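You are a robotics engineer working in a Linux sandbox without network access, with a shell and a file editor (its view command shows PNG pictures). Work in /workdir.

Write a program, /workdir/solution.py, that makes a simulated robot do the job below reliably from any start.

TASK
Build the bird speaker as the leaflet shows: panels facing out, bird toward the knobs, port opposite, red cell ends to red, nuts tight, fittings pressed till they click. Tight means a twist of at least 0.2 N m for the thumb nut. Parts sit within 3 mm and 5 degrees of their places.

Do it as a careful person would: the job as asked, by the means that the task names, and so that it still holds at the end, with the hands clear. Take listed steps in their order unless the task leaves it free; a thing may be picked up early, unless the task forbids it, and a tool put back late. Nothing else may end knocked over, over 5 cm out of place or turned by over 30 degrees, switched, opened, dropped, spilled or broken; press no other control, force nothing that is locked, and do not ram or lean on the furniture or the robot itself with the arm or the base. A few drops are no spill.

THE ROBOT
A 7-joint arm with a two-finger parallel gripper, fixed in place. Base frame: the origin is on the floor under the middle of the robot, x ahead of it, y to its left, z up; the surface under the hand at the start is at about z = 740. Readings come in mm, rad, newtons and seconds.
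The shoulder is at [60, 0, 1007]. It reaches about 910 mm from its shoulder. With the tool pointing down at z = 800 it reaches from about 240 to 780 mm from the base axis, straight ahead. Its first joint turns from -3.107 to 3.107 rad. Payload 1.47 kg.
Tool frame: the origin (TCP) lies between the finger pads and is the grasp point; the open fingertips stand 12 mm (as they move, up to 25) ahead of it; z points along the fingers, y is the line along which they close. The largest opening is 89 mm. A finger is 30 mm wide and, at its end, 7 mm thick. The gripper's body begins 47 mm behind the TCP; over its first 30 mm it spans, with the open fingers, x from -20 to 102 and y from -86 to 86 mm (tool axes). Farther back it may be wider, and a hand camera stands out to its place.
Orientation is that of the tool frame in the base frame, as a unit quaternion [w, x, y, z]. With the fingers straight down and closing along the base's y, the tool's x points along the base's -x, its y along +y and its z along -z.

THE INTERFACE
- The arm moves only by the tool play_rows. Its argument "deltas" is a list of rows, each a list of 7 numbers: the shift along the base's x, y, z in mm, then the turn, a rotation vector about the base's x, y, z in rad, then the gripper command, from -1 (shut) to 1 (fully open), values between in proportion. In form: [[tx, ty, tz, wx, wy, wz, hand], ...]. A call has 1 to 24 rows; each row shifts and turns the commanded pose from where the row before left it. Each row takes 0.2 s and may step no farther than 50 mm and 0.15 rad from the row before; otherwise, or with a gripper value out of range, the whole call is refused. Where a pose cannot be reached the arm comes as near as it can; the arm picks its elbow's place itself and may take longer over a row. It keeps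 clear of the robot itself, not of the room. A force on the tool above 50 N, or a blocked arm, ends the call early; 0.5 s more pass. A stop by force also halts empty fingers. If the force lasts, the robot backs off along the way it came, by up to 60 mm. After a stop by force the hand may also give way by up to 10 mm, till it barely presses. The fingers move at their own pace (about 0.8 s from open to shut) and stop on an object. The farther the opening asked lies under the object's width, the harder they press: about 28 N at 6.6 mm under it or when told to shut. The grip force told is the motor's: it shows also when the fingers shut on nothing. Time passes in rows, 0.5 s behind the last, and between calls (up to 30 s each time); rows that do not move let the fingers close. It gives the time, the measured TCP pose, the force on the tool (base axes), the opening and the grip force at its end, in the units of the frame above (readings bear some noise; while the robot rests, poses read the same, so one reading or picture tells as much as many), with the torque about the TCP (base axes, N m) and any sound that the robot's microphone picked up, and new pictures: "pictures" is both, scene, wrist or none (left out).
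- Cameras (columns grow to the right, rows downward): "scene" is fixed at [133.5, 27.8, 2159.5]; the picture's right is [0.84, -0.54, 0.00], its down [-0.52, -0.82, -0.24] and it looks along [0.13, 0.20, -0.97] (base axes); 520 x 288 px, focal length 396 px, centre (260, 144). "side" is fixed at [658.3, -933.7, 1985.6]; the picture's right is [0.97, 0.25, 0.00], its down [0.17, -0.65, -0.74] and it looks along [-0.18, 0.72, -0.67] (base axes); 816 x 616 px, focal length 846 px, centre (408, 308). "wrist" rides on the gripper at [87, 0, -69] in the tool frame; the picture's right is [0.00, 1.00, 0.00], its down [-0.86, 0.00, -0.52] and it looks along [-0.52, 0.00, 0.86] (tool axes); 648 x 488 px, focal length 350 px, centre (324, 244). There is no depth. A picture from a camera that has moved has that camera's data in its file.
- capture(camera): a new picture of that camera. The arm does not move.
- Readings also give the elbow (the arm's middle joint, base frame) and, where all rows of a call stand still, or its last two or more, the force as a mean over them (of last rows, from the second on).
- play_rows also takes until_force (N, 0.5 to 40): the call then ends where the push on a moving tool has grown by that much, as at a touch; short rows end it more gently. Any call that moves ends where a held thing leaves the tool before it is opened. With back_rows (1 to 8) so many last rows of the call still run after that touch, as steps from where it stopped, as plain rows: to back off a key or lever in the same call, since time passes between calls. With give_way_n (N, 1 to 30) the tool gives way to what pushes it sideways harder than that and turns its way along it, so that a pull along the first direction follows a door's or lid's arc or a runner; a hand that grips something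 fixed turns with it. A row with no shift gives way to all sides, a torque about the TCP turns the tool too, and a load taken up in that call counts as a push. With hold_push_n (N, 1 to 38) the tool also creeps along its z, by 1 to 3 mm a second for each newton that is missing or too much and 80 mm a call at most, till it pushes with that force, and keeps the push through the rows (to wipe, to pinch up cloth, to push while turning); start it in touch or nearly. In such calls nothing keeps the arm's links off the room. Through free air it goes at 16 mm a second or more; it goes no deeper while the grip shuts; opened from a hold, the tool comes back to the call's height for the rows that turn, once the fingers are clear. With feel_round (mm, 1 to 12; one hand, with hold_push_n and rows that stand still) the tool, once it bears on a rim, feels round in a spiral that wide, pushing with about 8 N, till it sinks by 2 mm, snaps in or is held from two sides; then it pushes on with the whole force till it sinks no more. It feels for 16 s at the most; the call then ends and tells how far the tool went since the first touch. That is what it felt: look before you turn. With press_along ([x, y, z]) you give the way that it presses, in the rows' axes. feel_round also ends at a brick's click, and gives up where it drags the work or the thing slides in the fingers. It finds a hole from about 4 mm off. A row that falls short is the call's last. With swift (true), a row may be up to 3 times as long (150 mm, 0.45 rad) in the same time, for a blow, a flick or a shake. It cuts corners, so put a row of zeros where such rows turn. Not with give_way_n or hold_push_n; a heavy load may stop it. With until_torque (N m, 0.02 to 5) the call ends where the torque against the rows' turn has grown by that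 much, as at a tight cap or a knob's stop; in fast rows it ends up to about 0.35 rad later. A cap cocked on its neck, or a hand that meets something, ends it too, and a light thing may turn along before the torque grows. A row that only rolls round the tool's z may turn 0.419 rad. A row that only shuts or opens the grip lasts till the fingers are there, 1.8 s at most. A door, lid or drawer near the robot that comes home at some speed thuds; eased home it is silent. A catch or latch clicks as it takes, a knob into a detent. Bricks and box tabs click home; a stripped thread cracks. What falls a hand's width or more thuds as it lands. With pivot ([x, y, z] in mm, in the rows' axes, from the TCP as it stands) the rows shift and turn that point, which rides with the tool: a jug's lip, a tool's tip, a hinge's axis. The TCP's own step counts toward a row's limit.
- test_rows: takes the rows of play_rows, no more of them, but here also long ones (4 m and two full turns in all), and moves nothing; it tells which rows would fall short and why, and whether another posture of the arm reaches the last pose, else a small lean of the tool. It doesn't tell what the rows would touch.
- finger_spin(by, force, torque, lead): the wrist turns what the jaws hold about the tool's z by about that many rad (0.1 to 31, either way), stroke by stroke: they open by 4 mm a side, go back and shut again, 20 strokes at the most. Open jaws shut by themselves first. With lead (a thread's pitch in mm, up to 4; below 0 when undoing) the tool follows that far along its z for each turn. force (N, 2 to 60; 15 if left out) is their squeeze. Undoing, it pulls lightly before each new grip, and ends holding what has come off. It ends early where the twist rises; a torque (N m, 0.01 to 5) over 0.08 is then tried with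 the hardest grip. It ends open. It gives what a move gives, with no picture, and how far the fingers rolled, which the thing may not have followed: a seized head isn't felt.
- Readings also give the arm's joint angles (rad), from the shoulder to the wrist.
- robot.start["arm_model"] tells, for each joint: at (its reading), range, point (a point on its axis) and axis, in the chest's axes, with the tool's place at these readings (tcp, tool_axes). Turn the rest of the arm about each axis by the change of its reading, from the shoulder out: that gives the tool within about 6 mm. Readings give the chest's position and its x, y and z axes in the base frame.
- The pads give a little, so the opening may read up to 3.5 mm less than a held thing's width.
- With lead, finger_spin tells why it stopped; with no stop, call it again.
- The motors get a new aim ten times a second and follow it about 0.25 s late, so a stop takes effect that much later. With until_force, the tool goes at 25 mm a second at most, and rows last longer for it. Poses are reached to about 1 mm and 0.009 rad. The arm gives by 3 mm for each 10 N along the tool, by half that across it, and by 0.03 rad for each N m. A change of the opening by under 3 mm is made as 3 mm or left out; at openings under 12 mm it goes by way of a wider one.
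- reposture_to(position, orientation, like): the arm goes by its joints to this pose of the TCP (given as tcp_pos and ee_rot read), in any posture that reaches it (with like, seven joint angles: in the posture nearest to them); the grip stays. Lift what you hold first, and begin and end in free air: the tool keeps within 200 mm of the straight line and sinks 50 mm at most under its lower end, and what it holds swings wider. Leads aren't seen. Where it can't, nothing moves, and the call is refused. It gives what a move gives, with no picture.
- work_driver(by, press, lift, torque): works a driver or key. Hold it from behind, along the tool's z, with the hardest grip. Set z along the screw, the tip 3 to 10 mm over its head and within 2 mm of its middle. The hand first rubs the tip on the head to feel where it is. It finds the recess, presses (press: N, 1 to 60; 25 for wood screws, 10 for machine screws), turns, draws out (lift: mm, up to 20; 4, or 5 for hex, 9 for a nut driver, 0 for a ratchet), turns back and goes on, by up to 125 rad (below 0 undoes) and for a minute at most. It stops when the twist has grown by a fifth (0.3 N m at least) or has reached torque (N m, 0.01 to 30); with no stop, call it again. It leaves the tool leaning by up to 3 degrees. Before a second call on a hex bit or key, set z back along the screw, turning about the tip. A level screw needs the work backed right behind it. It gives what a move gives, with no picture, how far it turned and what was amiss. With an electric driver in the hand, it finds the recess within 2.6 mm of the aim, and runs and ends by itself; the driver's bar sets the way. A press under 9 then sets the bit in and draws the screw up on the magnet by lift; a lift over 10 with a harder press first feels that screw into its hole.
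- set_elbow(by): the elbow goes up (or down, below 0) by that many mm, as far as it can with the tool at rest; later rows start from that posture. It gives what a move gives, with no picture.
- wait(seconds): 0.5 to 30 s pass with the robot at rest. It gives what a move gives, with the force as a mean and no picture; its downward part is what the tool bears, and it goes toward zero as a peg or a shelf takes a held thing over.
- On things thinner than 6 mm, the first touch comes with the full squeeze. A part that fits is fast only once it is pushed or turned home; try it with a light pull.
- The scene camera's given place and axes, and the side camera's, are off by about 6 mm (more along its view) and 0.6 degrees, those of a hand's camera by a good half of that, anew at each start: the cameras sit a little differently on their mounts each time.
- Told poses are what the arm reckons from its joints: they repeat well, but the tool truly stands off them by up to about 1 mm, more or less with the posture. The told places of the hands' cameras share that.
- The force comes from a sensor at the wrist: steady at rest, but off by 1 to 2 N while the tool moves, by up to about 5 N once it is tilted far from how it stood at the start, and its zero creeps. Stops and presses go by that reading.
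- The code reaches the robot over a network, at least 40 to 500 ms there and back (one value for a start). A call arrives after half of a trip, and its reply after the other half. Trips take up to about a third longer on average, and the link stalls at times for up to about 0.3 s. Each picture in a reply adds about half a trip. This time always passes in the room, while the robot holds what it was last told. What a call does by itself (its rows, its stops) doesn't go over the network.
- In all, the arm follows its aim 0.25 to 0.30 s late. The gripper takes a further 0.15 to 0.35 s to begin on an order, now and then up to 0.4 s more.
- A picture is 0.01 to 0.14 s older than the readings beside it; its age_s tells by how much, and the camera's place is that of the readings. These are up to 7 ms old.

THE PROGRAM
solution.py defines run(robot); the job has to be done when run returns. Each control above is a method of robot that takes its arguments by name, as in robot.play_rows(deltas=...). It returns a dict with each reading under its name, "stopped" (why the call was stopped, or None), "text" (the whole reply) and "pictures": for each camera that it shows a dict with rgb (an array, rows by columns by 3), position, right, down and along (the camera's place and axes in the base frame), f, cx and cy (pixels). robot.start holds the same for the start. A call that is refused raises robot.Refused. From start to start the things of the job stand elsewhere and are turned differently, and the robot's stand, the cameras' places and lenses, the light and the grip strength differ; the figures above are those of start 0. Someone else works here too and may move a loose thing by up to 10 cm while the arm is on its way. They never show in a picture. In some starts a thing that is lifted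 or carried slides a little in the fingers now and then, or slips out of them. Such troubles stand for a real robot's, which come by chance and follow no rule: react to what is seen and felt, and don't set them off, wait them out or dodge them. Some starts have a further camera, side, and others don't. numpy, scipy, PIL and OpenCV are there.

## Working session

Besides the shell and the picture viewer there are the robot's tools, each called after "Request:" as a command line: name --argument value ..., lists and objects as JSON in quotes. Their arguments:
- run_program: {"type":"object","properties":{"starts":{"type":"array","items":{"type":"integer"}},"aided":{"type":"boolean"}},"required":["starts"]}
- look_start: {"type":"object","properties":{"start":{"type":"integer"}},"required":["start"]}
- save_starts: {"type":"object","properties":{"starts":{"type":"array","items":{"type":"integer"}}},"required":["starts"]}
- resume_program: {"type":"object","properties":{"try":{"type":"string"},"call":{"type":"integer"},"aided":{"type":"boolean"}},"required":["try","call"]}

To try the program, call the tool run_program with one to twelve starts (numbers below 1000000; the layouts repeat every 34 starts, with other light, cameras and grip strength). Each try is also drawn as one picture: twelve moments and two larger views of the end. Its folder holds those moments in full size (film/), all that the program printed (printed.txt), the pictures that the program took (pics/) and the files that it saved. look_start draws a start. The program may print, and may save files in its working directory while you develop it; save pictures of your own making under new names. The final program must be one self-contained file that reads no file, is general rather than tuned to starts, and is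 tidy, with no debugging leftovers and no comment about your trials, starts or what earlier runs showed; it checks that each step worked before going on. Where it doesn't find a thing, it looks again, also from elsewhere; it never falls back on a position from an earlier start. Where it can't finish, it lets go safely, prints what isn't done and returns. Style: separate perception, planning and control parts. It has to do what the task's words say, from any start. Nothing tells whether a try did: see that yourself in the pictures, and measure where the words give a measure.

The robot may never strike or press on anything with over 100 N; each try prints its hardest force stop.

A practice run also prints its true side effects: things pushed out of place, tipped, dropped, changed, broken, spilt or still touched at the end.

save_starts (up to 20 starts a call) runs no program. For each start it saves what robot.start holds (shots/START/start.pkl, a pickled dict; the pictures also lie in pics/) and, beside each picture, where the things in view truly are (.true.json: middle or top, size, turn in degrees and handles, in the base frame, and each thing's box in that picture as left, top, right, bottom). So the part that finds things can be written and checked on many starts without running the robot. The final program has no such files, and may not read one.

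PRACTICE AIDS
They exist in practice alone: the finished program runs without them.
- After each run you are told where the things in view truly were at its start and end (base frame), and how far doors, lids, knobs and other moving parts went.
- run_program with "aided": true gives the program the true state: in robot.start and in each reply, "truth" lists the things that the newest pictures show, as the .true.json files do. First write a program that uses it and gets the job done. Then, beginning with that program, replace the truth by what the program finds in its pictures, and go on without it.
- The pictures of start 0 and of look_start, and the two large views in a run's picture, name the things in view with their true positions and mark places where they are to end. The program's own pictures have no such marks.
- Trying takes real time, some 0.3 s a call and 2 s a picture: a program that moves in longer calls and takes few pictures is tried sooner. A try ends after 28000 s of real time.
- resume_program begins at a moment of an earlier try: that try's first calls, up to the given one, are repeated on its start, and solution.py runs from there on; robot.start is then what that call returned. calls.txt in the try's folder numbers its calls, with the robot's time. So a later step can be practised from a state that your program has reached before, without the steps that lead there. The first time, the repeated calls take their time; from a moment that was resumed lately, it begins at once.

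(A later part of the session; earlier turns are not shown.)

```bash
cd /workdir; cat src/b_parts.py
```

```text
# =============================================================================
# The kit and the hand: shapes, colours, grips and places
# =============================================================================

SIGNS = ((-1, -1), (1, -1), (1, 1), (-1, 1))
ROD, ROD_TOP = 56.0, 139.0
DECK, POCKET, BOX_TOP = 24.0, 19.0, 129.0   # heights above the bench
TRAY_FLOOR, PANEL_SLOT_DEPTH, CARD_SLOT_DEPTH = 6.0, 8.0, 12.0
PANEL_SLOTS = [flat(x, y, TRAY_FLOOR) for y in (15, 100) for x in (-60, 60)]    # in the trays' frames
CARD_SLOT = flat(-78, -52, TRAY_FLOOR)
PERCHES = [flat(x, -21, TRAY_FLOOR + 4, np.pi) for x in (-60, 0, 60)]           # a panel's foot as it lies on the posts' pegs
SLOT_LEAN = 0.14                            # so far a panel can lean in its slot
THREAD, THREAD_PITCH = 5.5, 1.0             # a nut takes hold so far above its seat
ALONG_X = pose(turn=(0, np.pi / 2, 0))      # lays a cylinder's axis along x
DOWNWARD = pose(turn=(np.pi, 0, 0))
CAMERA = pose((86.8, 0, -69.8), (0, -0.5437, 0)) @ flat(0, 0, 0, np.pi / 2)
FULL_OPENING = 88.8
WRIST = 247.0                               # so far behind the TCP the wrist stands out to one side

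# Colours against the bench's wood, as spans of log red, log red/green and log green/blue.
COLOURS = {
    "wood": [((-0.3, 0.15), (-0.04, 0.04), (-0.06, 0.08))],
    "walnut": [((-0.75, -0.05), (0.05, 0.22), (-0.22, -0.02))],
    "dark": [((-1.6, -0.35), (-0.01, 0.18), (-0.34, -0.1))],
    "yellow": [((-0.35, 0.45), (-0.08, 0.06), (0.17, 0.6))],
    "brass": [((-0.6, 0.45), (-0.14, 0.12), (0.22, 0.8)), ((0.3, 0.8), (-0.28, -0.16), (-0.35, 0.5))],
    "orange": [((-0.35, 0.35), (0.13, 0.28), (-0.04, 0.22))],
    "red": [((-0.8, 0.4), (0.32, 1.2), (-0.45, 0.0))],
    "blue": [((-1.6, -0.1), (-1.0, -0.38), (-0.95, -0.5))],
    "green": [((-1.8, -0.2), (-0.8, -0.24), (-0.22, 0.2))],
    "black": [((-2.5, -0.5), (-0.3, -0.08), (-0.5, -0.2))],
    "pale": [((0.12, 0.6), (-0.17, -0.06), (-0.22, -0.07))],
    "sunlit": [((0.12, 0.6), (-0.17, -0.06), (-0.22, -0.07)), ((0.15, 0.7), (-0.26, -0.12), (-0.34, -0.1))],
    "white": [((-0.1, 0.7), (-0.32, -0.14), (-0.4, -0.18))],
}


def finger_length(opening):
    """How far the fingertips stand ahead of the TCP."""
    return np.sqrt(55.0 ** 2 - (opening / 2 - 9) ** 2) - 30


def add_fingers(shape, opening):
    tip = finger_length(opening)
    for side in (-1, 1):
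        shape.hull([(x, side * (opening / 2 + share * (7.5 + 0.45 * back)), tip - back) for x in np.linspace(-15.5, 15.5, 5)
                    for share in (0, 1) for back in (0, 3, 6, 10, 15, 22, 30, 40, 52)])
        shape.block((-15.5, 15.5), sorted((side * opening / 2, side * (opening / 2 + 42))), (tip - 85, tip - 52))
    return shape


@functools.cache
def finger_shape(opening):
    return add_fingers(Shape(), opening)


def fingertip_edges(opening):
    """The outlines that the fingertips show to the hand's camera."""
    shape, tip = Shape(1.5), finger_length(opening)
    for side in (-1, 1):
        pad, back = side * (opening / 2 + 0.2), side * (opening / 2 + 7.45)
        shape.line((-10, pad, tip - 1.2), (10, pad, tip - 1.2)).line((-14.6, pad, tip - 24), (-14.6, pad, tip - 5))
        shape.line((15.45, back, tip - 13), (15.45, back, tip - 3))
    return shape.points, shape.tangents


@functools.cache
def hand_shape(opening):
    return (add_fingers(Shape(), opening).block((-22, 22), (-52, 52), (-77, -47))
            .block((-29, 29), (-52, 52), (-105, -77)).block((-52, -25), (-18, 18), (-130, -85))
            .block((68, 106), (-16, 16), (-100, -47)).block((29, 95), (-16, 16), (-170, -100))
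            .cylinder((0, 0), 39, (-150, -105), rims=(), sides=False)
            .cylinder((0, 0), 48, (-290, -150), rims=(), sides=False)
            .hull([(radius * np.cos(angle), radius * np.sin(angle), rise - WRIST) for angle in spaced(10)
                   for radius, rise in ((100, 50), (130, 15), (130, -15), (100, -50))]))


@dataclass(eq=False)
class Grip:
    tool: np.ndarray    # the tool's pose in the part's frame
    width: float
    room: float         # how much wider the fingers come
    cost: float
    tip: float = 0.0    # as they shut, the fingers tip the part by so much about its foot
    light: bool = False     # on a low relief, which a hard grip would squeeze out

    @property
    def coming(self):
        return self.width + self.room + 170 * abs(self.tip)

    @property
    def going(self):
        return self.width + 0.65 * self.room

    def tipped(self, frame):
        return frame @ pose(turn=self.tip * np.cross(self.tool[:3, 1], Z))

    def taking(self, frame):
        """The tool's pose as it takes a part that stands at this pose."""
        return self.tipped(frame) @ self.tool


def pinch(point, bite, width, room, yaws, tilts=(0.0,), floor=-np.inf, aside=0.0, cost=0.0):
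    """Grips from above about a point that lies bite behind the fingertips, which stay over the floor.

    They tilt about the line along which the fingers close. With aside the point
    lies that far from the pads' middle, toward their lower corner."""
    grips = []
    for yaw, tilt in itertools.product(yaws, tilts):
        height = max(point[2], floor + bite * np.cos(tilt) + (15.5 - aside) * abs(np.sin(tilt)))
        back = pose((aside * np.sign(tilt), 0, bite - finger_length(width)))
        tool = flat(*point[:2], height, yaw) @ DOWNWARD @ pose(turn=tilt * Y) @ back
        grips.append(Grip(tool, width, room, cost + 3 * abs(tilt)))
    return grips


def tipping(grips, *angles):
    return [replace(grip, tip=tip, cost=grip.cost + 12 * abs(tip)) for grip in grips for tip in both_ways(*angles)]


def thumb(top, yaws, tilts=(0.0,), shifts=(0.0,)):
    """Ways to press on a part's top with the shut fingers, shifted along their edge."""
    return [Grip(grip.tool @ pose(shift * X), 0.0, 0.0, 4 * grip.cost + 0.03 * abs(shift))
            for grip in pinch((0, 0, top), 0, 0, 0, yaws, tilts) for shift in shifts]


def spaced(count):
    return np.arange(count) * 2 * np.pi / count


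def both_ways(*sizes):
    return (0.0, *sizes, *np.negative(sizes))


def patch(x, y, z, count=24):
    """Points strewn evenly through a box."""
    share = np.outer(np.arange(count) + 0.5, (0.8192, 0.6710, 0.5497)) % 1
    low, high = np.array([x, y, z], float).T
    return low + share * (high - low)


def band(inner, outer, z, count=24):
    """Points strewn evenly over a flat ring."""
    angle, radius = np.arange(count) * 2.4, np.sqrt(np.linspace(inner ** 2, outer ** 2, count))
    return np.c_[radius * np.cos(angle), radius * np.sin(angle), np.full(count, z)]


def about(axis, *angles):
    return [pose(turn=angle * axis) for angle in angles]


def tilts_about(axis, least, most):
    return about(axis, *np.arange(least, most + 0.1, np.pi / 8))


def all_round(point, width, yaws, bites, asides=both_ways(4, 8, 11)):
    """Grips on a point from all round the line along which the fingers close."""
    return [Grip(flat(*point, yaw) @ DOWNWARD @ pose(turn=pitch * Y) @ pose((aside, 0, bite - finger_length(width))),
                 width, 14, 0.5 * (bites[0] - bite) + 0.1 * abs(aside))
            for yaw, pitch, bite, aside in itertools.product(yaws, spaced(48), bites, asides)]


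def spun(frame, angle):
    """A panel's pose, turned in its own plane."""
    return frame @ pose((0, 0, 47.1), angle * Y) @ pose((0, 0, -47.1))


def relief_grips(width, yaws, middle=47.1, cost=0.0):
    """Grips on the relief of a panel that lies on its back, with the fingertips on its face."""
    lying = pose(turn=-np.pi / 2 * X)
    return [replace(grip, tool=inverse(lying) @ grip.tool, light=True)
            for grip in pinch(carry(lying, (0, -4, middle)), 0, width, 10, yaws, cost=cost)]


@dataclass(eq=False)
class Prise:
    """A grip on an edge of a lying panel. The fingers come at a slant, one under the edge and one
    on the face; as they raise the edge, the panel swings into line with them."""
    edge: np.ndarray    # in the panel's frame: on the edge's lower corner, y off the upper face, z outward
    quarter: int        # the quarter turns from the panel's top to this edge
    yaw: float          # 0 or a half turn of the hand
    bite: float         # how far the lower finger reaches past the corner
    reach: float        # how far from the edge the upper fingertip lands
    rock: float         # the upper finger rocks a panel on its relief by so much, which raises the edge
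    cost: float

    @property
    def slant(self):
        return np.arccos(self.bite / np.hypot(self.reach, 8)) - np.arctan2(8, self.reach)

    @property
    def lands(self):
        """Whether the upper fingertip is set on the face before the fingers shut."""
        return self.slant > 0.7

    def hand(self, edge, slant, over=0.0, under=0.0):
        """The tool's pose and opening on an edge, with so much room over and under it."""
        opening = self.bite * np.tan(slant) + 8 / np.cos(slant) + over + under
        centre = pose((0, under - opening / 2, self.bite - finger_length(opening)), self.yaw * Z)
        return edge @ pose(turn=-slant * X) @ DOWNWARD @ centre, opening

    def raised(self, frame, angle):
        """The edge's pose with the panel swung up by the angle."""
        rocked = frame @ self.edge @ pose((0, -4, -65), -self.rock * X) @ pose((0, 4, 65))
        return rocked @ pose(-95 * Z, -angle * X) @ pose((95 - 3 * angle) * Z)

    def arrival(self, frame):
        return self.hand(self.raised(frame, 0), self.slant, over=0.0 if self.lands else 4.0, under=4.0)

    def swing(self, frame):
        return [self.hand(self.raised(frame, angle), self.slant - angle) for angle in self.slant * np.linspace(0.2, 1, 5)]

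    @property
    def grip(self):
        return Grip(self.hand(self.edge, 0.0)[0], 8, 14, 0.0)


@functools.cache
def prises(face_up):
    bites = [(bite, reach, 0.0) for bite in (9, 7, 5, 3.5, 2) for reach in (bite, 10, 14, 20, 30, 45, 62)]
    bites = [entry for entry in bites if entry[1] <= 14] if face_up else bites + [(7, 78, 0.1), (5, 78, 0.1)]
    return [Prise(spun(flat(0, 0, 0, np.pi * face_up), quarter * np.pi / 2) @ pose((aside, -4, 94.2 + 1.15 * (quarter % 2))),
                  quarter, yaw, bite, reach, rock, 0.2 * (9 - bite) ** 1.7 + 0.03 * abs(aside) + 0.02 * reach + 15 * rock)
            for quarter, yaw, aside, (bite, reach, rock) in itertools.product(range(4), spaced(2), both_ways(15, 30), bites)]


@dataclass(eq=False)
class Fall:
    """What it takes to find a part that has fallen, and to set it upright again."""
    middle: tuple
    paint: list         # colours that it shows from any side
    turns: list         # the ways in which it may lie
    rests: list         # those in which it lies on a level floor, other than upright
    releases: list      # those in which it may be let go, the best first
    grips: list = field(default_factory=list)
    mark: tuple = None  # two sets of points on one of its ends, and how far their colours differ at least


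@dataclass(eq=False)
class Kind:
    name: str
    shape: Shape
    paint: list                     # pairs of a colour and points that show it
    symmetry: int                   # it looks the same this often in a turn about its z; 0 if round
    grips: list = field(default_factory=list)
    presses: list = field(default_factory=list)
    stands: float = TRAY_FLOOR      # its height above the bench in the tray
    leans: tuple = (0.0, 0.0)       # how far it may lean there, about its x and y
    guises: int = 1                 # so many turns about its z are told apart by edges, not by colour
    telltale: Shape = None          # the edges that tell them apart
    snug: float = 0.0               # the push that it takes to enter its seat
    fall: Fall = None
    slots: list = ()                # what holds it upright in its tray
    slot_depth: float = 0.0

    @property
    def radius(self):
        return norm(self.shape.skin[:, :2]).max()

    def lying(self, turn, floor):
        """Its pose when it is turned so and lies on a floor, with its middle over the origin."""
        frame = turn @ pose(np.negative(self.fall.middle))
        return shifted(frame, (floor - carry(frame, self.shape.skin)[:, 2].min()) * Z)


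def plinth_kind():
    shape = Shape(3).block((-77, 77), (-123, 77), (6, POCKET))
    shape.rectangle((-77, 77), (-124, 77), DECK).rectangle((-70.3, 70.3), (-122.4, -78), DECK + 0.35)
    near, far = ROD - 13.55, ROD + 13.55
    for x, y in (((-77, 77), (-124, -far)), ((-77, 77), (far, 77)), ((-77, 77), (-near, near)),
                 ((-near, near), (-far, far)), ((-77, -far), (-far, far)), ((far, 77), (-far, far))):
        shape.block(x, y, (6, DECK))
    for a, b in SIGNS:
        rod = (a * ROD, b * ROD)
        shape.cylinder(rod, 2.7, (POCKET, 127.6), rims=(0,)).cylinder(rod, 3.0, (127.6, ROD_TOP - 1), rims=(0,))
        shape.ring((*rod, ROD_TOP), 2.2)
        shape.rectangle((a * near, a * far), (b * near, b * far), DECK)
    shape.box((-25.2, 25.2), (-37.2, -26.8), (DECK, 32)).rectangle((-20.4, 20.4), (-33.05, -30.95), 32)
    for y in (-1, 30):
        bed = ((-37.4, 37.4), (y - 13, y + 13))
        shape.block(*bed, (DECK, 25.6)).rectangle(*bed, 25.6)
        for a in (-1, 1):
            shape.box(sorted((a * 33.3, a * 37)), (y - 8.8, y + 8.8), (25.6, 41.8))
        for a, b in SIGNS:
            shape.box(sorted((a * 22.2, a * 27.9)), sorted((y + b * 9.7, y + b * 12.4)), (25.6, 35.8))
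    for x in (-40, 40):
        shape.cylinder((x, -100), 6, (DECK, 25.8), sides=False).cylinder((x, -100), 2.7, (25.8, 37.6))
    deck = np.vstack([patch((-72, 72), (48, 74), (DECK, DECK)), patch((-72, 72), (-74, -42), (DECK, DECK))])
    paint = [("yellow", patch((-67, 67), (-119, -81), (DECK, DECK), 60)), ("walnut", deck)]
    return Kind("plinth", shape, paint, 1, pinch((0, -32, 30), 3.5, 10.4, 8, spaced(2), both_ways(0.2), floor=26), stands=0.0)


def leaflet_kind():
    lean = pose(turn=(-0.51, 0, 0))
    shape = Shape(8).block((-210, 210), (0, 4), (0, 297), lean)
    corners = carry(lean, [(-210, 0, 297), (-210, 0, 0), (210, 0, 0), (210, 0, 297)])
    for a, b in zip(corners, np.roll(corners, -1, axis=0)):
        shape.line(a, b)
    margin = np.vstack([patch((-205, 205), (0, 0), (6, 16), 40), *(patch((a * 195, a * 203), (0, 0), (6, 150)) for a in (-1, 1))])
    wood = np.vstack([patch((-205, 205), (-20, -8), (0, 0), 40), *(patch((a * 222, a * 235), (0, 15), (0, 0), 10) for a in (-1, 1))])
    return Kind("leaflet", shape, [("white", carry(lean, margin)), ("wood", wood)], symmetry=1, stands=0.0, leans=(0.05, 0.0))


def slot_shape(length, gap, depth):
    shape = Shape(2)
    for a in (-1, 1):
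        shape.box((-length / 2, length / 2), sorted((a * gap / 2, a * (gap / 2 + 6))), (0, depth), foot=True)
    return shape


def tray_kinds():
    case, fittings = Shape(4), Shape(4)
    for shape in (case, fittings):
        shape.rectangle((-130, 130), (-145, 145), 13).rectangle((-125, 125), (-140, 140), 13)
        for a in (-1, 1):
            shape.block(sorted((a * 125, a * 130)), (-145, 145), (0, 13)).block((-130, 130), sorted((a * 140, a * 145)), (0, 13))
    for slot in PANEL_SLOTS:
        case.add(slot_shape(80, 8.6, PANEL_SLOT_DEPTH), slot)
    for x in (-90, -30, 30, 90):
        case.cylinder((x, -92), 2.5, (TRAY_FLOOR, 18), rims=(0, 1))
    for x in (-80, 10):
        fittings.box((x - 4, x + 4), (0, 110), (TRAY_FLOOR, 16), foot=True)
    fittings.add(slot_shape(50, 2.2, CARD_SLOT_DEPTH), CARD_SLOT)
    return Kind("case tray", case, [], 1, stands=0.0), Kind("fittings tray", fittings, [], 1, stands=0.0)


def cell_kind():
    shape = Shape(2).cylinder((0, 0), 9, (-32.5, 31), ALONG_X, rims=(0, 1)).ring((0, 0, 19.2), 9.02, ALONG_X)
    paint = [("blue", patch((-29, 16), (-5, 5), (6, 7.5))), ("red", patch((22, 29), (-5, 5), (6, 7.5), 10))]
    grips = [grip for x in both_ways(3) for bite in (6, 3.5)
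             for grip in pinch((x, 0, 0), bite, 18, 5, spaced(2), cost=0.5 * (6 - bite))]
    inside = [("blue", patch((-29, 16), (-4, 4), (-4, 4))), ("red", patch((23, 28), (-4, 4), (-4, 4), 10))]
    fall = Fall((0, 0, 0), inside, tilts_about(Y, -np.pi / 2, np.pi / 2), [], about(Y, 0), all_round((0, 0, 0), 18, spaced(2), (9, 6, 3)))
    return Kind("cell", shape, paint, 1, grips, thumb(9, spaced(4), shifts=both_ways(6)), stands=15.0, leans=(0.0, 0.04), fall=fall)


def card_kind():
    shape = Shape(2).box((-30, 30), (-0.78, 0.78), (7.7, 51), foot=True).box((-14.3, 14.3), (-10.8, -0.78), (14.7, 35))
    shape.block((-20, 20), (-0.78, 0.78), (0, 7.7))
    for y in (-0.78, 0.78):
        shape.line((-20, y, 7.7), (-20, y, 0)).line((-20, y, 0), (20, y, 0)).line((20, y, 0), (20, y, 7.7))
    for x in (-22, 22):
        shape.cylinder((x, 24.3), 4, (0.78, 10), pose(turn=(np.pi / 2, 0, 0)))
    green = np.vstack([patch((-28, 28), (0, 0), (40, 49)), patch((-28, 28), (0, 0), (12, 49))])
    fall = Fall((0, 0, 27), [("green", green)], tilts_about(X, -np.pi / 2, np.pi / 2), about(X, -np.pi / 2, np.pi / 2),
                about(X, np.pi / 2, np.pi / 4), all_round((0, 0, 30), 60, np.pi / 2 + spaced(2), (6, 3, 0.5)))
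    return Kind("amplifier card", shape, [("green", green)], 1, pinch((0, 0, 46), 8, 1.6, 20, spaced(2)),
                thumb(51, np.pi / 4 + spaced(4)), leans=(0.05, 0.02), guises=2, telltale=shape, snug=12.0, fall=fall,
                slots=[CARD_SLOT], slot_depth=CARD_SLOT_DEPTH)


def post_kind():
    side, groove, depth = 13.0, 4.5, 6.8
    corners = [(-side, -side), (side, -side), (side, -groove), (depth, -groove), (depth, groove), (side, groove),
               (side, side), (groove, side), (groove, depth), (-groove, depth), (-groove, side), (-side, side)]
    shape = Shape(2.5).outline(corners, 100).ring((0, 0, 100), 3.45).outline(corners, 0)
    for corner in corners:
        shape.line((*corner, 0), (*corner, 100))
    for x, y in (((-side, depth), (-side, depth)), ((depth, side), (-side, -groove)),
                 ((-side, -groove), (depth, side)), ((groove, side), (groove, side))):
        shape.block(x, y, (0, 100))
    grips = tipping(pinch((0, 0, 86), 9, 26, 12, spaced(4), both_ways(0.25, 0.5, 0.75, 1.0)), 0.06, 0.12)
    paint = np.vstack([patch((-11, 11), (-11, 11), (100, 100)), patch((-11, 11), (-11, 11), (5, 95))])
    top = Shape(1.0).outline(corners, 100).block((-side, depth), (-side, depth), (0, 100))
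    fall = Fall((0, 0, 50), [("dark", patch((-8, 8), (-8, 8), (4, 96), 48))], tilts_about(Y, 0, np.pi / 2), about(Y, np.pi / 2),
                about(Y, 0, np.pi, np.pi / 2), all_round((0, 0, 50), 26, spaced(4), (9, 6, 3), both_ways(5)))
    return Kind("post", shape, [("dark", paint)], 1, grips, leans=(0.01, 0.01), guises=4, telltale=top, fall=fall)


def panel_kind():
    shape, ends = Shape(4).box((-48.25, 48.25), (-4, 4), (0, 94.2), foot=True), Shape(0.7)
    for x, z in itertools.product((-48.25, 48.25), (0, 94.2)):
        ends.line((x, -4, z), (x, 4, z))
    shape.add(ends, np.eye(4)).block((-36, 36), (-9, -4), (12, 82))
    grips = pinch((0, 0, 89), 5, 8, 14, spaced(2))
    for x, yaw in itertools.product((-1, 1), spaced(2)):
        outward = -x * np.cos(yaw)
        grips += pinch((0, 0, 92), 3, 8, 14, [yaw], [outward * 0.45])
        for reach, tilt in ((0, 0.25), (30, 0.25), (38, 0.5), (40, 0.75), (41, 1.0)):
            grips += pinch((x * reach, 0, 88), 6, 8, 14, [yaw], [outward * tilt], cost=0.02 * reach)
    fall = Fall((0, 0, 47.1), [("sunlit", patch((-45, 45), (0, 0), (3, 91), 60))], tilts_about(X, -np.pi / 2, 0),
                about(X, -np.pi / 2, np.pi / 2), about(X, -np.pi / 4, -np.pi / 2))
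    return Kind("panel", shape, [("pale", patch((-46, 46), (-2.5, 2.5), (94.2, 94.2), 40))], 1,
                tipping(grips, 0.06, 0.12, 0.18, 0.24, 0.3), leans=(0.06, 0.0), fall=fall, slots=PANEL_SLOTS, slot_depth=PANEL_SLOT_DEPTH)


def board_kind():
    shape = Shape(3).rectangle((-69, 69), (-69, 69), 10).rectangle((-69, 69), (-69, 69), 0)
    for radius in (23.1, 31.1, 32.9):
        shape.ring((0, 0, 10), radius)
    grips = []
    for (a, b), yaw in zip(SIGNS, spaced(4)):
        shape.ring((a * ROD, b * ROD, 10), 3.5).line((a * 69, b * 69, 0), (a * 69, b * 69, 10))
        shape.block((-69, 69), (17.6, 69), (0, 10), flat(0, 0, 0, yaw))
        grips += pinch(carry(flat(0, 0, 0, yaw), (0, 43.3, 5)), 9, 51.4, 10, yaw + spaced(2))
    paint = np.vstack([band(36, 64, 10, 40), *(patch((a * 62, a * 66), (b * 62, b * 66), (10, 10), 5) for a, b in SIGNS)])
    fall = Fall((0, 0, 5), [("orange", paint)], tilts_about(X, 0, np.pi / 4), [], about(X, 0), grips)
    return Kind("top board", shape, [("orange", paint)], 4, grips, stands=16.0, fall=fall)


def round_fall(height, width, paint, mark=None):
    return Fall((0, 0, height), paint, tilts_about(Y, 0, np.pi), about(Y, np.pi / 2, np.pi), about(Y, 0, 0.3, np.pi / 2, np.pi),
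                all_round((0, 0, height), width, spaced(2), (6, 4, 2, 0.5)), mark)


def bore_mark():
    return band(0, 1.8, -0.3, 8), band(4.4, 6, -0.3, 16), 0.3


def nut_kind():
    shape = Shape(2).cylinder((0, 0), 12.7, (3.5, 13.5), rims=(0, 1)).cylinder((0, 0), 7, (0, 3.5), rims=(0,), sides=False)
    return Kind("thumb nut", shape, [("brass", band(0, 10.5, 13.5))], 0, pinch((0, 0, 9.5), 7, 25.4, 8, spaced(24)), snug=5.0,
                fall=round_fall(8.5, 25.4, [("brass", band(5, 10.5, 8.5))], bore_mark()))


def speaker_kind():
    shape = Shape(2).cylinder((0, 0), 26.5, (28, 36), rims=(0, 1)).ring((0, 0, 36), 19.5)
    shape.cylinder((0, 0), 16.4, (0, 12), rims=(0, 1)).cylinder((0, 0), 15, (12, 28), rims=(), sides=False)
    grips = pinch((0, 0, 32), 2.5, 53, 10, spaced(24), both_ways(0.15, 0.3, 0.45, 0.6), floor=29, aside=8)
    inside = np.vstack([band(0, 13, 5), band(23, 25, 32)])
    return Kind("loudspeaker", shape, [("black", band(21.5, 25, 36, 40))], 0, grips, fall=round_fall(32, 53, [("black", inside)]))


def grille_kind():
    shape = Shape(2).cylinder((0, 0), 30, (0, 12.8), rims=(0, 1)).ring((0, 0, 13.3), 25.2)
    bars, gaps = (np.vstack([band(radius + shift, radius + shift, 13.1) for radius in (10, 15, 20)]) for shift in (0, 2.5))
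    return Kind("grille", shape, [("brass", band(26.5, 29, 13.3, 40))], 0,
                pinch((0, 0, 8), 5, 60, 10, spaced(24), both_ways(0.15, 0.3, 0.45), floor=2), thumb(13.3, spaced(24), both_ways(0.05)),
                fall=round_fall(6.4, 60, [("brass", band(27, 29, 6.4, 40))], (bars, gaps, 0.07)))


def knob_kind():
    shape = Shape(2).cylinder((0, 0), 12, (0, 15.3), rims=(0, 1)).ring((0, 0, 17), 10.3)
    grips = [grip for bite in (9, 5) for grip in
             pinch((0, 0, 14), bite, 24, 10, spaced(24), both_ways(0.08, 0.16, 0.3), floor=2.5, cost=0.3 * (9 - bite))]
    return Kind("knob", shape, [("red", band(0, 10, 16))], 0, grips, thumb(17, spaced(24), both_ways(0.06, 0.15), both_ways(7)),
                fall=round_fall(8.3, 24, [("red", band(4, 9, 8.3))], bore_mark()))


PLINTH, LEAFLET = plinth_kind(), leaflet_kind()
CASE_TRAY, FITTINGS_TRAY = tray_kinds()
CELL, CARD, POST, PANEL, BOARD = cell_kind(), card_kind(), post_kind(), panel_kind(), board_kind()
NUT, SPEAKER, GRILLE, KNOB = nut_kind(), speaker_kind(), grille_kind(), knob_kind()
FITTINGS, CASE = (BOARD, CELL, SPEAKER, GRILLE, NUT, KNOB, CARD), (PANEL, POST)
PARTS = FITTINGS + CASE
RELIEF_GRIPS = {"port": relief_grips(36.7, spaced(24)), "bird": relief_grips(65.5, spaced(2), middle=45),
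                "rosette": relief_grips(62.8, spaced(8) + np.pi / 8) + relief_grips(68, spaced(8), cost=1.0)}
HOLDER_END = patch((34, 36.5), (-7, 7), (5.8, 5.8))     # the wall at a seated cell's red end


@dataclass(eq=False)
class Step:
    name: str
    kind: Kind
    seat: np.ndarray    # the part's pose in the plinth's frame
    mouth: float        # how far above the seat it meets what guides it
    face: str = ""
    catch: float = 0.0  # from this height over the seat it has to be pressed or screwed home


def leaflet_steps():
    corners = [(a * ROD, b * ROD) for a, b in SIGNS]

    def panel(face, yaw):
        return Step(face + " panel", PANEL, flat(0, 0, 0, yaw) @ flat(0, -ROD, DECK), POCKET + 100 - DECK, face)

    return [*(Step("cell", CELL, flat(0, y, 36.0), 15.0, catch=8.0) for y in (30, -1)),
            Step("amplifier card", CARD, flat(0, -32, 24.3), 7.7, catch=5.5),
            *(Step("post", POST, flat(*corner, POCKET, yaw), ROD_TOP - POCKET) for corner, yaw in zip(corners, spaced(4))),
            panel("port", np.pi), panel("bird", 0), panel("rosette", np.pi / 2), panel("rosette", -np.pi / 2),
            Step("top board", BOARD, flat(0, 0, BOX_TOP - 10), ROD_TOP - BOX_TOP + 10),
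            *(Step("thumb nut", NUT, flat(*corner, BOX_TOP), ROD_TOP - BOX_TOP, catch=THREAD + 1.5) for corner in corners),
            Step("loudspeaker", SPEAKER, flat(0, 0, BOX_TOP - 28.5), 28.5),
            Step("grille", GRILLE, flat(0, 0, BOX_TOP), 8.0, catch=6.0),
            *(Step("knob", KNOB, flat(x, -100, 25.8), 11.8, catch=10.0) for x in (-40, 40))]
```

```bash
cd /workdir; cat src/e_scene.py; cat dev/x5.py dev/x8.py dev/x4.py dev/mk4.sh
```

```text
# =============================================================================
# Perception: what is known of the bench
# =============================================================================

BORNE_OUT = 0.42    # the least merit of a fit that is believed
CLEAR_EDGES = 0.55  # with so much support a part is believed even where shadow or sheen hides its colour


@dataclass(eq=False)
class Thing:
    kind: Kind
    frame: np.ndarray
    face: str = ""
    shape: Shape = None     # with all that is built on it
    carving: np.ndarray = None

    def __post_init__(self):
        self.shape = self.shape or self.kind.shape

    @property
    def top(self):
        return carry(self.frame, self.shape.skin)[:, 2].max()

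    @property
    def middle(self):
        return carry(self.frame, self.kind.fall.middle)

    @property
    def fallen(self):
        return tilt_of(self.frame) > UPRIGHT


class Scene:
    """The plinth with all that is built on it, the leaflet, the trays and the loose parts."""

    def __init__(self):
        self.bench = 740.0
        self.plinth = None
        self.leaflet = None
        self.trays = {}
        self.loose = []
        self.lost = []      # parts as they were last known
        self.to_do = leaflet_steps()

    def build(self, step):
        self.to_do.remove(step)
        self.plinth.shape = Shape().add(self.plinth.shape, np.eye(4)).add(step.kind.shape, step.seat)

    def obstacles(self, without=None):
        things = (self.plinth, self.leaflet, *self.trays.values(), *self.loose)
        return [(thing.shape, thing.frame) for thing in things if thing and thing is not without]

    def rest(self, kind):
        return flat(0, 0, self.bench + kind.stands)

    def all_of(self, *kinds):
        return [thing for thing in self.loose if thing.kind in kinds]

    def missing(self, kind):
        return sum(step.kind is kind for step in self.to_do) - len(self.all_of(kind))

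    def tray_of(self, kind):
        return self.trays[CASE_TRAY if kind in CASE else FITTINGS_TRAY]

    def floor_at(self, point):
        """The height of the level surface under a point."""
        def within(thing, half_sizes, centre=(0, 0)):
            return (np.abs(carry(inverse(thing.frame), point)[:2] - centre) < half_sizes).all()

        if within(self.plinth, (69, 69)) and all(step.kind is not BOARD for step in self.to_do):
            return self.bench + BOX_TOP
        if within(self.plinth, (77, 100), (0, -23)):
            return self.bench + DECK
        return self.bench + TRAY_FLOOR * any(within(tray, (130, 145)) for tray in self.trays.values())

    def calibrate(self, views):
        """Finds how the camera sits on its mount, and the bench's height, from views round the plinth."""
        for reach in (7, 3, 2):
            self.plinth.frame = fit_mount(views, PLINTH.shape, self.plinth.frame, reach)
        self.bench = self.plinth.frame[2, 3]
        return min(fit_shape([view], PLINTH.shape, self.plinth.frame, [1e-4] * 6, reach=1).support for view in views)

    def read_holders(self, views):
        """Turns each cell's seat so that its red end comes to the holder's red end."""
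        reds = [view.likeness("red") for view in views]
        for step in (step for step in self.to_do if step.kind is CELL):
            seats = either_way(step.seat)
            shares = [colour_share(views, reds, carry(self.plinth.frame @ seat, HOLDER_END)) for seat in seats]
            note("holder", *shares)
            step.seat = seats[np.argmax(shares)]

    def locate(self, views, kinds, near, radius):
        """Looks anew for all the parts of these kinds, as they stand in their tray."""
        self.loose = [thing for thing in self.loose if thing.kind not in kinds]
        for kind in kinds:
            for certainty, frame in find(views, kind, self.rest(kind), near, radius, self.missing(kind), self.obstacles()):
                note("found", kind.name, certainty, frame[:3, 3])
                if certainty > (0.2 if kind.guises > 1 else 0.28):
                    self.loose.append(Thing(kind, frame))

    def worth(self, views, kind, fit):
        """The merit of a fit, less where it floats or sinks in, or where a thing of its colour lies right behind it."""
        points, middle = carry(fit.frame, kind.shape.skin), carry(fit.frame, kind.fall.middle)
        others = around(fit.frame, self.obstacles(), 350)
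        gap = min(points[:, 2].min() - self.floor_at(middle), gap_between(kind.shape, fit.frame, others))
        alike = [(thing.shape, thing.frame) for thing in self.loose if thing.kind.paint[0][0] == kind.paint[0][0]]
        backed = np.mean([not view.sees(np.array([2 * middle - view.eye]), alike)[0] for view in views])
        mark = np.clip(mark_evidence(views, kind, fit.frame), -0.1, 0.1)
        return merit(views, kind, fit) + mark - 0.3 * backed ** 2 - 0.02 * np.clip(abs(gap) - 3, 0, 10)

    def search(self, views, kind, near, radius):
        """Poses of a part that may lie anyhow round a place, each with its worth; the best first."""
        others = around(pose(near), self.obstacles(), radius + 300)
        floors = {self.floor_at(near + offset) for offset in band(0, radius + 10, 0, 60)}
        standing = {self.rest(kind)[2, 3], *(() if kind.slots else (kind.lying(np.eye(4), floor)[2, 3] for floor in floors))}
        level = [fit_close(views, kind, frame, others)
                 for height in standing for _, frame in find(views, kind, flat(0, 0, height), near, radius, 1, others)]
        level += [fit_lying(views, kind, guess, others)
                  for guess in fallen_guesses(views, kind, kind.fall.rests, floors, near, radius, others)[:8]]
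        guesses = fallen_guesses(views, kind, kind.fall.turns, {self.bench + 18, *floors}, near, radius, others)[:12]
        guesses += [thing.frame for thing in self.lost if thing.kind is kind and norm(thing.middle - near) < 30]
        free = sorted(level + [fit_fallen(views, kind, guess, others) for guess in guesses], key=lambda fit: -self.worth(views, kind, fit))
        ranked = [(self.worth(views, kind, fit) + 0.08, fit) for fit in level]
        ranked += [(self.worth(views, kind, fit), fit) for fit in free + [polish(views, kind, fit, others) for fit in free[:2]]]
        return [(worth, levelled(kind, fit.frame)) for worth, fit in sorted(ranked, key=lambda entry: -entry[0])
                if not overlaps(kind.shape, fit.frame, others)]

    def hints(self, views, kind):
        """Places anywhere on the bench at which a lost part may lie; the likeliest first."""
        near, others = self.plinth.frame[:3, 3], self.obstacles()
        guesses = [frame for _, frame in find(views, kind, self.rest(kind), near, 600, self.missing(kind) + 1, others)]
        guesses += fallen_guesses(views, kind, kind.fall.turns[::2], [self.bench + 5], near, 600, others)[:8]
        fits = [fit_fallen(views, kind, guess, others) for guess in guesses]
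        places = []
        for fit in sorted(fits, key=lambda fit: -merit(views, kind, fit) - 0.1 * fit.support):
            place = carry(fit.frame, kind.fall.middle)
            if all(norm(place - other) > 100 for other in places):
                note("hint", kind.name, merit(views, kind, fit), fit.support, place)
                places.append(place)
        return places[:self.missing(kind) + 1]

    def lose(self, thing):
        self.loose = [other for other in self.loose if other is not thing]
        self.lost.append(thing)

    def retrieve(self, views, kind, near, radius):
        """Looks round a place for a lost part. Gives it if it shows."""
        ranked = self.search(views, kind, near, radius)
        for worth, frame in ranked[:2]: note("search", kind.name, worth, carry(frame, kind.fall.middle).round(1), np.degrees(tilt_of(frame)))
        if not ranked or ranked[0][0] < BORNE_OUT + 0.08:
            return None
        part = Thing(kind, ranked[0][1])
        show("found", views, [(kind.shape, part.frame)])
        former = min((thing for thing in self.lost if thing.kind is kind), key=lambda thing: distance(thing.frame, part.frame), default=part)
        self.lost = [thing for thing in self.lost if thing is not former]
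        if kind is PANEL and part.fallen:
            read_fallen_panel(views, part, former, self.obstacles())
        if kind is POST and part.fallen:
            part.frame = min(part.frame, end_for_end(kind, part.frame), key=lambda frame: distance(frame, former.frame))
        self.loose.append(part)
        return part

    def review(self, views, near, radius):
        """Checks the parts thought to lie round a place, and looks there for lost ones. Gives those that it finds."""
        known = [thing for thing in self.loose if norm(thing.middle[:2] - near[:2]) < radius - 15]
        found = [self.retrieve(views, kind, near, radius) for kind in PARTS for _ in range(self.missing(kind))]
        for thing in known:
            if not self.refit(thing, views, fit_leaning if thing.kind is PANEL else fit_standing):
                self.lose(thing)
        if any(thing in self.lost for thing in known):
            found += [self.retrieve(views, kind, near, radius) for kind in PARTS for _ in range(self.missing(kind))]
        return [part for part in found if part]

    def locate_tray(self, views, kind, parts):
        """Looks for the tray round some parts, the first of which lies square in it. Tells whether it shows."""
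        places = np.array([part.frame[:2, 3] for part in parts])
        guess = flat(*(places.min(axis=0) + places.max(axis=0)) / 2, self.bench, yaw_of(parts[0].frame))
        yaws = np.add.outer(spaced(4), np.linspace(-0.08, 0.08, 9)).ravel()
        others = [(part.shape, part.frame) for part in parts]
        fit = max((fit_resting(views, kind, start, others, 2, 0.02)
                   for start in edge_guesses(views, kind.shape, turns(guess, yaws), others, 50)[:4]), key=lambda fit: fit.support)
        note("tray", fit.support, twist_of(inverse(parts[0].frame) @ fit.frame))
        if fit.support > 0.4:
            self.trays[kind] = Thing(kind, fit.frame)
        return fit.support > 0.4

    def free_slots(self, kind):
        """The kind's slots that nothing stands in or lies on."""
        things = [(thing.shape, thing.frame) for thing in self.loose]
        slots = [self.tray_of(kind).frame @ slot for slot in kind.slots]
        return [slot for slot in slots if gap_between(kind.shape, slot, things) > 2]

    def follow(self, host, views, load=(), lost=False):
        """Updates the pose of the plinth or of a tray, which may have slid. Tells whether the views confirm it."""
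        guess, spread = host.frame, [3, 3, 0.3, 1e-4, 1e-4, 0.02]
        others = around(guess, [*self.obstacles(without=host), *load], 300)
        fit = fit_shape(views, host.shape, guess, spread, others)
        if lost or fit.support < 0.55:
            guess = edge_guesses(views, host.shape, turns(guess, np.linspace(-0.15, 0.15, 15)), others, 16)[0]
            fit = max(fit, fit_shape(views, host.shape, guess, spread, others), key=lambda fit: fit.support)
        note(host.kind.name, fit.support, twist_of(inverse(host.frame) @ fit.frame))
        if fit.support > 0.45:
            host.frame = shifted(fit.frame, (self.bench + host.kind.stands - fit.frame[2, 3]) * Z)
        return fit.support > 0.45

    def refit(self, thing, views, fitter):
        """Updates a loose part's pose from close views. Tells whether they confirm it."""
        kind, fitter = thing.kind, fit_loose if thing.fallen else fitter
        fit = fitter(views, kind, thing.frame, around(thing.frame, self.obstacles(without=thing), 300))
        note("spot", fit.support, paint_share(views, kind, fit.frame), twist_of(inverse(thing.frame) @ fit.frame))
        show("spot", views, [(kind.shape, fit.frame)])
        if fit.support < CLEAR_EDGES and merit(views, kind, fit) < BORNE_OUT:
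            return False
        thing.frame = levelled(kind, fit.frame) if thing.fallen else fit.frame
        return True

    def fit_on_seat(self, views, step):
        """Where a part is that should lie on its seat, or at least over it; None if it isn't there."""
        place, shape, others = self.plinth.frame @ step.seat, step.kind.shape, self.obstacles()
        heights = np.arange(0, step.mouth + 6, 2.0)
        best = heights[np.argmax(edge_share(views, shape, place, others, np.outer(heights, Z)))]
        fit = max((fit_shape(views, shape, shifted(place, height * Z), [0.4, 0.4, 2, 0.015, 0.015, 0.02], others)
                   for height in {0.0, best}), key=lambda fit: fit.support)
        note("seated", fit.support, paint_share(views, step.kind, fit.frame), twist_of(inverse(place) @ fit.frame))
        show("seated", views, [(shape, fit.frame), (self.plinth.shape, self.plinth.frame)])
        clear = step.kind in CASE and fit.support >= CLEAR_EDGES
        return fit.frame if clear or merit(views, step.kind, fit) >= BORNE_OUT else None


def paint_share(views, kind, frame):
    paint = kind.paint if tilt_of(frame) < UPRIGHT else kind.fall.paint
    return min(colour_share(views, [view.likeness(colour) for view in views], carry(frame, points)) for colour, points in paint)


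def merit(views, kind, fit):
    """How well edges and colours together bear a fit out."""
    paint = paint_share(views, kind, fit.frame)
    return fit.support * (0.5 + paint) if paint > 0.12 and fit.support > 0.3 else 0.0


def fit_close(views, kind, guess, others):
    """Fits a part that has hardly moved since it was last seen."""
    return fit_resting(views, kind, guess, others, 2, 0.03)


def fit_standing(views, kind, guess, others):
    """Fits a part near the guess. It may have been nudged, or be turned to one of its look-alikes."""
    fit = fit_resting(views, kind, guess, others, 6, 0.06)
    if kind.guises > 1:
        shares = guise_shares(views, kind, fit.frame, others)
        if shares.max() > shares[0] + 0.05:
            note("guises", shares)
            fit = fit_resting(views, kind, turned(fit.frame, spaced(len(shares))[np.argmax(shares)]), others, 1.0, 0.03)
    for _, frame in find(views, kind, flat(0, 0, guess[2, 3]), guess[:3, 3], 25, others=others):
        afresh = fit_resting(views, kind, frame, others, 1.0, 0.03)
        if merit(views, kind, afresh) > max(merit(views, kind, fit), 0.5 * fit.support) + 0.1:
            note("afresh", merit(views, kind, fit), merit(views, kind, afresh))
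            fit = afresh
    return fit


def fit_leaning(views, kind, guess, others):
    """Fits a panel near the guess. It may lean either way in its slot."""
    frames = [upright(guess) @ pose(turn=lean * X) for lean in np.linspace(-SLOT_LEAN, SLOT_LEAN, 15)]
    starts = [guess, *edge_guesses(views, kind.shape, frames, others, 21, 1.0)[:3]]
    return max((fit_close(views, kind, start, others) for start in starts), key=lambda fit: fit.support)


def read_fallen_panel(views, panel, former, others):
    """Makes out which side of a fallen panel is up, and which edge is its top."""
    view = max(views, key=lambda view: abs(unit(view.eye - panel.middle) @ panel.frame[:3, 1]))
    frame = min(either_way(panel.frame), key=lambda frame: (view.eye - panel.middle) @ frame[:3, 1])
    fits = [fit_loose(views, PANEL, spun(frame, angle), around(frame, others, 350)) for angle in spaced(4)]
    relief, face = read_panel(view, fits[0].frame)
    sided = [fit.frame if relief > PLAIN_BACK else either_way(fit.frame)[1] for fit in fits]
    scores = [fit.support - 0.04 * angle_between(frame, former.frame) for fit, frame in zip(fits, sided)]
    if relief > PLAIN_BACK and former.face == "bird" and former.carving is not None:
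        likes = [np.mean([same_carving(carving(view, fit.frame), former.carving) for view in views]) for fit in fits]
        note("carving", np.array(likes))
        scores = np.add(scores, likes)
    note("fallen panel", np.array([fit.support for fit in fits]), relief, face)
    panel.frame, panel.carving = sided[np.argmax(scores)], former.carving
    panel.face = face if relief > PLAIN_BACK and not former.face else former.face


def fit_held(view, kind, held, grip, others):
    """Where a part lies in the hand. It tends to sag; a knock may also shift and turn it between the pads."""
    down = -view.tool[2, :3]
    pads = view.tool @ pose((0, 0, finger_length(grip.width) - 5), np.arctan2(down[0], down[2]) * Y)
    slides = np.stack(np.meshgrid(np.arange(-10, 10.1, 0.5), 0.0, np.arange(-10, 14.1, 0.5)), -1).reshape(-1, 3)
    angles = np.linspace(-0.3, 0.3, 21)
    frames = [pads @ pose(turn=angle * Y) @ inverse(pads) @ view.tool @ held for angle in angles]
    shifts, expected = slides @ pads[:3, :3].T, len(visible_edges(view, kind.shape, view.tool @ held, others)[0])
    shares = np.array([edge_share([view], kind.shape, frame, others, shifts, expected) for frame in frames])
    oddness = np.add.outer(40 * np.abs(angles), np.abs(slides[:, 0]) + np.maximum(0.15 * slides[:, 2], -slides[:, 2]))
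    swing, shift = np.unravel_index(np.argmax(shares - 0.03 * np.log1p(oddness)), shares.shape)
    stays, moves = (fit_shape([view], kind.shape, guess, [0.5, 0.6, 1.0, 0.004, 0.012, 0.004], others, 2.0, inverse(guess) @ pads)
                    for guess in (view.tool @ held, shifted(frames[swing], shifts[shift])))
    fit = moves if moves.support > max(stays.support + 0.03, 0.35) else stays
    return Fit(inverse(view.tool) @ fit.frame, fit.support)

# practice only: lays a panel flat and probes its relief
def _lay(self, face, up, at, yaw=None):
    arm, scene = self.arm, self.scene
    self.name_panels()
    part = min((p for p in scene.loose if p.face == face and not p.fallen), key=lambda p: distance(p.frame, pose(SHOULDER)))
    b = bearing(pose((*at, 0))) if yaw is None else yaw
    # the top leans toward the robot; the face (-y) is up if it points away from the robot
    goal = flat(*at, scene.floor_at(np.r_[at, 0]) + 3.5, b + (np.pi / 2 if up else -np.pi / 2)) @ pose(turn=(-0.9 if up else 0.9) * X)
    goal = shifted(goal, 47 * np.array([np.cos(b), np.sin(b), 0]))
    self.fetch(part, [goal], straight(PANEL.grips) if face != "rosette" else PANEL.grips)
    tool = goal @ inverse(self.hold.held)
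    self.travel(shifted(tool, 15 * Z)); arm.zero(); arm.feel([shifted(tool, -3 * Z)], 3, stride=1.5)
    arm.open_to(24)
    arm.move([shifted(arm.aim, -25 * Z - 12 * np.array([np.cos(b), np.sin(b), 0]))], stride=4)
    arm.move([shifted(arm.aim, -30 * np.array([np.cos(b), np.sin(b), 0]))], stride=4)
    part.frame = arm.tool @ self.hold.held; self.hold = None; scene.lose(part)
    arm.move(self.way_up(arm.aim))
    self.inspect(np.r_[at, scene.bench])
    part = [p for p in scene.loose if p.fallen][-1]
    note("LIES", part.face, part.middle, part.frame[:3, 1], part.frame[:3, 2])
    return part
def _touch(self, xy, yaw, top):
    arm = self.arm
    tool = flat(*xy, top + finger_length(arm.opening), yaw) @ DOWNWARD
    tool = min(either_way(tool), key=strain)
    arm.move([shifted(tool, 12 * Z)]); arm.settle(shifted(tool, 4 * Z)); arm.zero()
    arm.feel([shifted(tool, -14 * Z)], 3, stride=0.8); arm.play([arm.aim] * 2)
    h = arm.tool[2, 3] - finger_length(arm.opening) - self.scene.bench + 0.3 * arm.force[2]
    f = arm.force
    arm.move([shifted(tool, 12 * Z)])
    return h, f
def _test(self):
    arm, scene = self.arm, self.scene
    part = _lay(self, FACE, True, (665, -15))
    yaw = yaw_of(part.frame); mid = part.middle; z0 = scene.bench
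    arm.open_to(0); self.travel(min(either_way(flat(*mid[:2], z0 + 70, yaw) @ DOWNWARD), key=strain))
    for x, z, turn in PROBES:
        h, f = _touch(self, carry(part.frame, (x, 0, 47.1 + z))[:2], yaw + turn, z0 + 15)
        note("HEIGHT", x, z, h, f)
    for turn in TURNS:
        arm.open_to(86 if FACE != "port" else 55)
        tool = min(either_way(flat(*mid[:2], z0 + 8 + finger_length(arm.opening), yaw + turn) @ DOWNWARD), key=strain)
        arm.move([shifted(tool, 20 * Z)]); arm.settle(shifted(tool, 6 * Z)); arm.zero()
        arm.feel([shifted(tool, -4 * Z)], 3, stride=0.8); arm.play([arm.aim] * 2)
        note("DOWN", turn, arm.tool[2, 3] - finger_length(arm.opening) - z0, arm.force)
        tip = arm.tool[2, 3] - finger_length(arm.opening) + 0.3 * arm.force[2] + 0.5
        for w in np.arange(arm.opening - 4, 20, -3.2):
            arm.set_hand(w); t = arm.aim.copy(); t[2, 3] = tip + finger_length(w + 1)
            arm.play([t] * 3)
            note("  W", w, arm.opening, arm.reply["grip_force"], arm.force, arm.tool[2, 3] - finger_length(arm.opening) - z0)
            if arm.reply['grip_force'] > 8: break
        arm.move([shifted(arm.aim, 30 * Z)], stride=5, look=True)
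        note("LIFTED", arm.opening, arm.force); show("lift", [arm.view], [])
        arm.feel([shifted(arm.aim, -29 * Z)], 3, stride=2)
        arm.open_to(arm.opening + 10); arm.move([shifted(arm.aim, 20 * Z)])
    arm.move(self.way_up(arm.aim))
Builder.run = _test

def _test(self):
    for face, up in CASES:
        part = _lay(self, face, up, (655, -15))
        def act():
            if self.hold: self.put_down()
            self.seek(PANEL); self.right_fallen()
            if self.scene.missing(PANEL) > 0: raise Setback("not seen")
        ok = self.persist(act); note("TEST", face, ok); print(face, ok)
        if not ok: break
Builder.run = _test
TRIES = 3

# practice only: drops parts on purpose and lets the program set them upright again
def _drop(self, part, rng):
    arm, scene = self.arm, self.scene
    self.fetch(part, twins(part.kind, part.frame), part.kind.grips)
    rise = rng.uniform(50, 150)
    arm.move(climb(arm.aim, rise))
    if rng.random() < 0.3:
        arm.move(self.way_up(arm.aim))
        arm.move([shifted(arm.aim, rng.uniform(0.1, 0.45) * (scene.plinth.frame - arm.aim)[:3, 3] * (1, 1, 0))])
    outward = np.r_[unit(SHOULDER[:2] - arm.aim[:2, 3]), 0]
    arm.set_hand(self.hold.grip.width + 4)
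    step = shifted(pose(turn=rng.normal(size=3) * 0.015), 2 * Z + rng.normal(size=3) * 1.5 * (1, 1, 0) + outward)
    P = [arm.aim]
    for _ in range(4): P.append(shifted(pose(turn=turn_of(step)) @ shifted(P[-1], -P[-1][:3, 3]), P[-1][:3, 3] + step[:3, 3]))
    arm.play(P[1:]); arm.open_to(0)
    note("DROPPED", part.kind.name, part.face, rise)
def _test(self):
    arm, scene = self.arm, self.scene
    rng = np.random.default_rng(int(abs(arm.tool[0, 3] * 100)) + SEED)
    if not scene.plinth: self.persist(self.survey)
    checkpoint(self, scene.to_do[0])
    if any(n in ("port", "bird", "rosette") for n in DROPS): self.persist(self.name_panels)
    for name in DROPS:
        parts = [p for p in scene.loose if name in (p.kind.name, p.face) and not p.fallen]
        if not parts: continue
        part = min(parts, key=lambda p: distance(p.frame, pose(SHOULDER))); kind = part.kind
        try: _drop(self, part, rng)
        except Setback as e:
            note("TEST no drop", e); self.recover(e)
            if self.hold: self.persist(self.put_down)
            continue
        state_ = {"first": True}
        def act():
            if state_.pop("first", False): raise Setback("dropped")
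            if self.hold: self.put_down()
            self.seek(kind)
            if scene.missing(kind) > 0: raise Setback("not seen")
            for _ in range(1):
                fallen = [p for p in scene.loose if p.fallen]
                if not fallen: break
                self.right_fallen()
            if scene.missing(kind) > 0 or any(p.fallen for p in scene.loose): raise Setback("still fallen")
        ok = self.persist(act)
        note("TEST", name, ok); print(name[:4], "ok" if ok else "FAIL", end="; ")
        if not ok:
            if self.hold: self.arm.move(self.way_up(arm.aim)); self.let_go()
            for p in [p for p in scene.loose if p.fallen]: scene.lose(p)
            for k in PARTS:
                for _ in range(scene.missing(k)): scene.to_do.remove([s for s in scene.to_do if s.kind is k][-1])
    arm.move(self.way_up(arm.aim))
Builder.run = _test
_print = print
def print(*a, **k):
    if not (a and str(a[0]).startswith("Setback")): _print(*a, **k)
TRIES = 3
#!/bin/bash
# mk4.sh SEED "name,name" [build args]
cd /workdir; s=$1; d=$2; shift 2
(cat dev/x4.py; echo "SEED=$s; DROPS='$d'.split(',')") > /tmp/x4.py; python3 dev/build.py --extra /tmp/x4.py "$@"
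```

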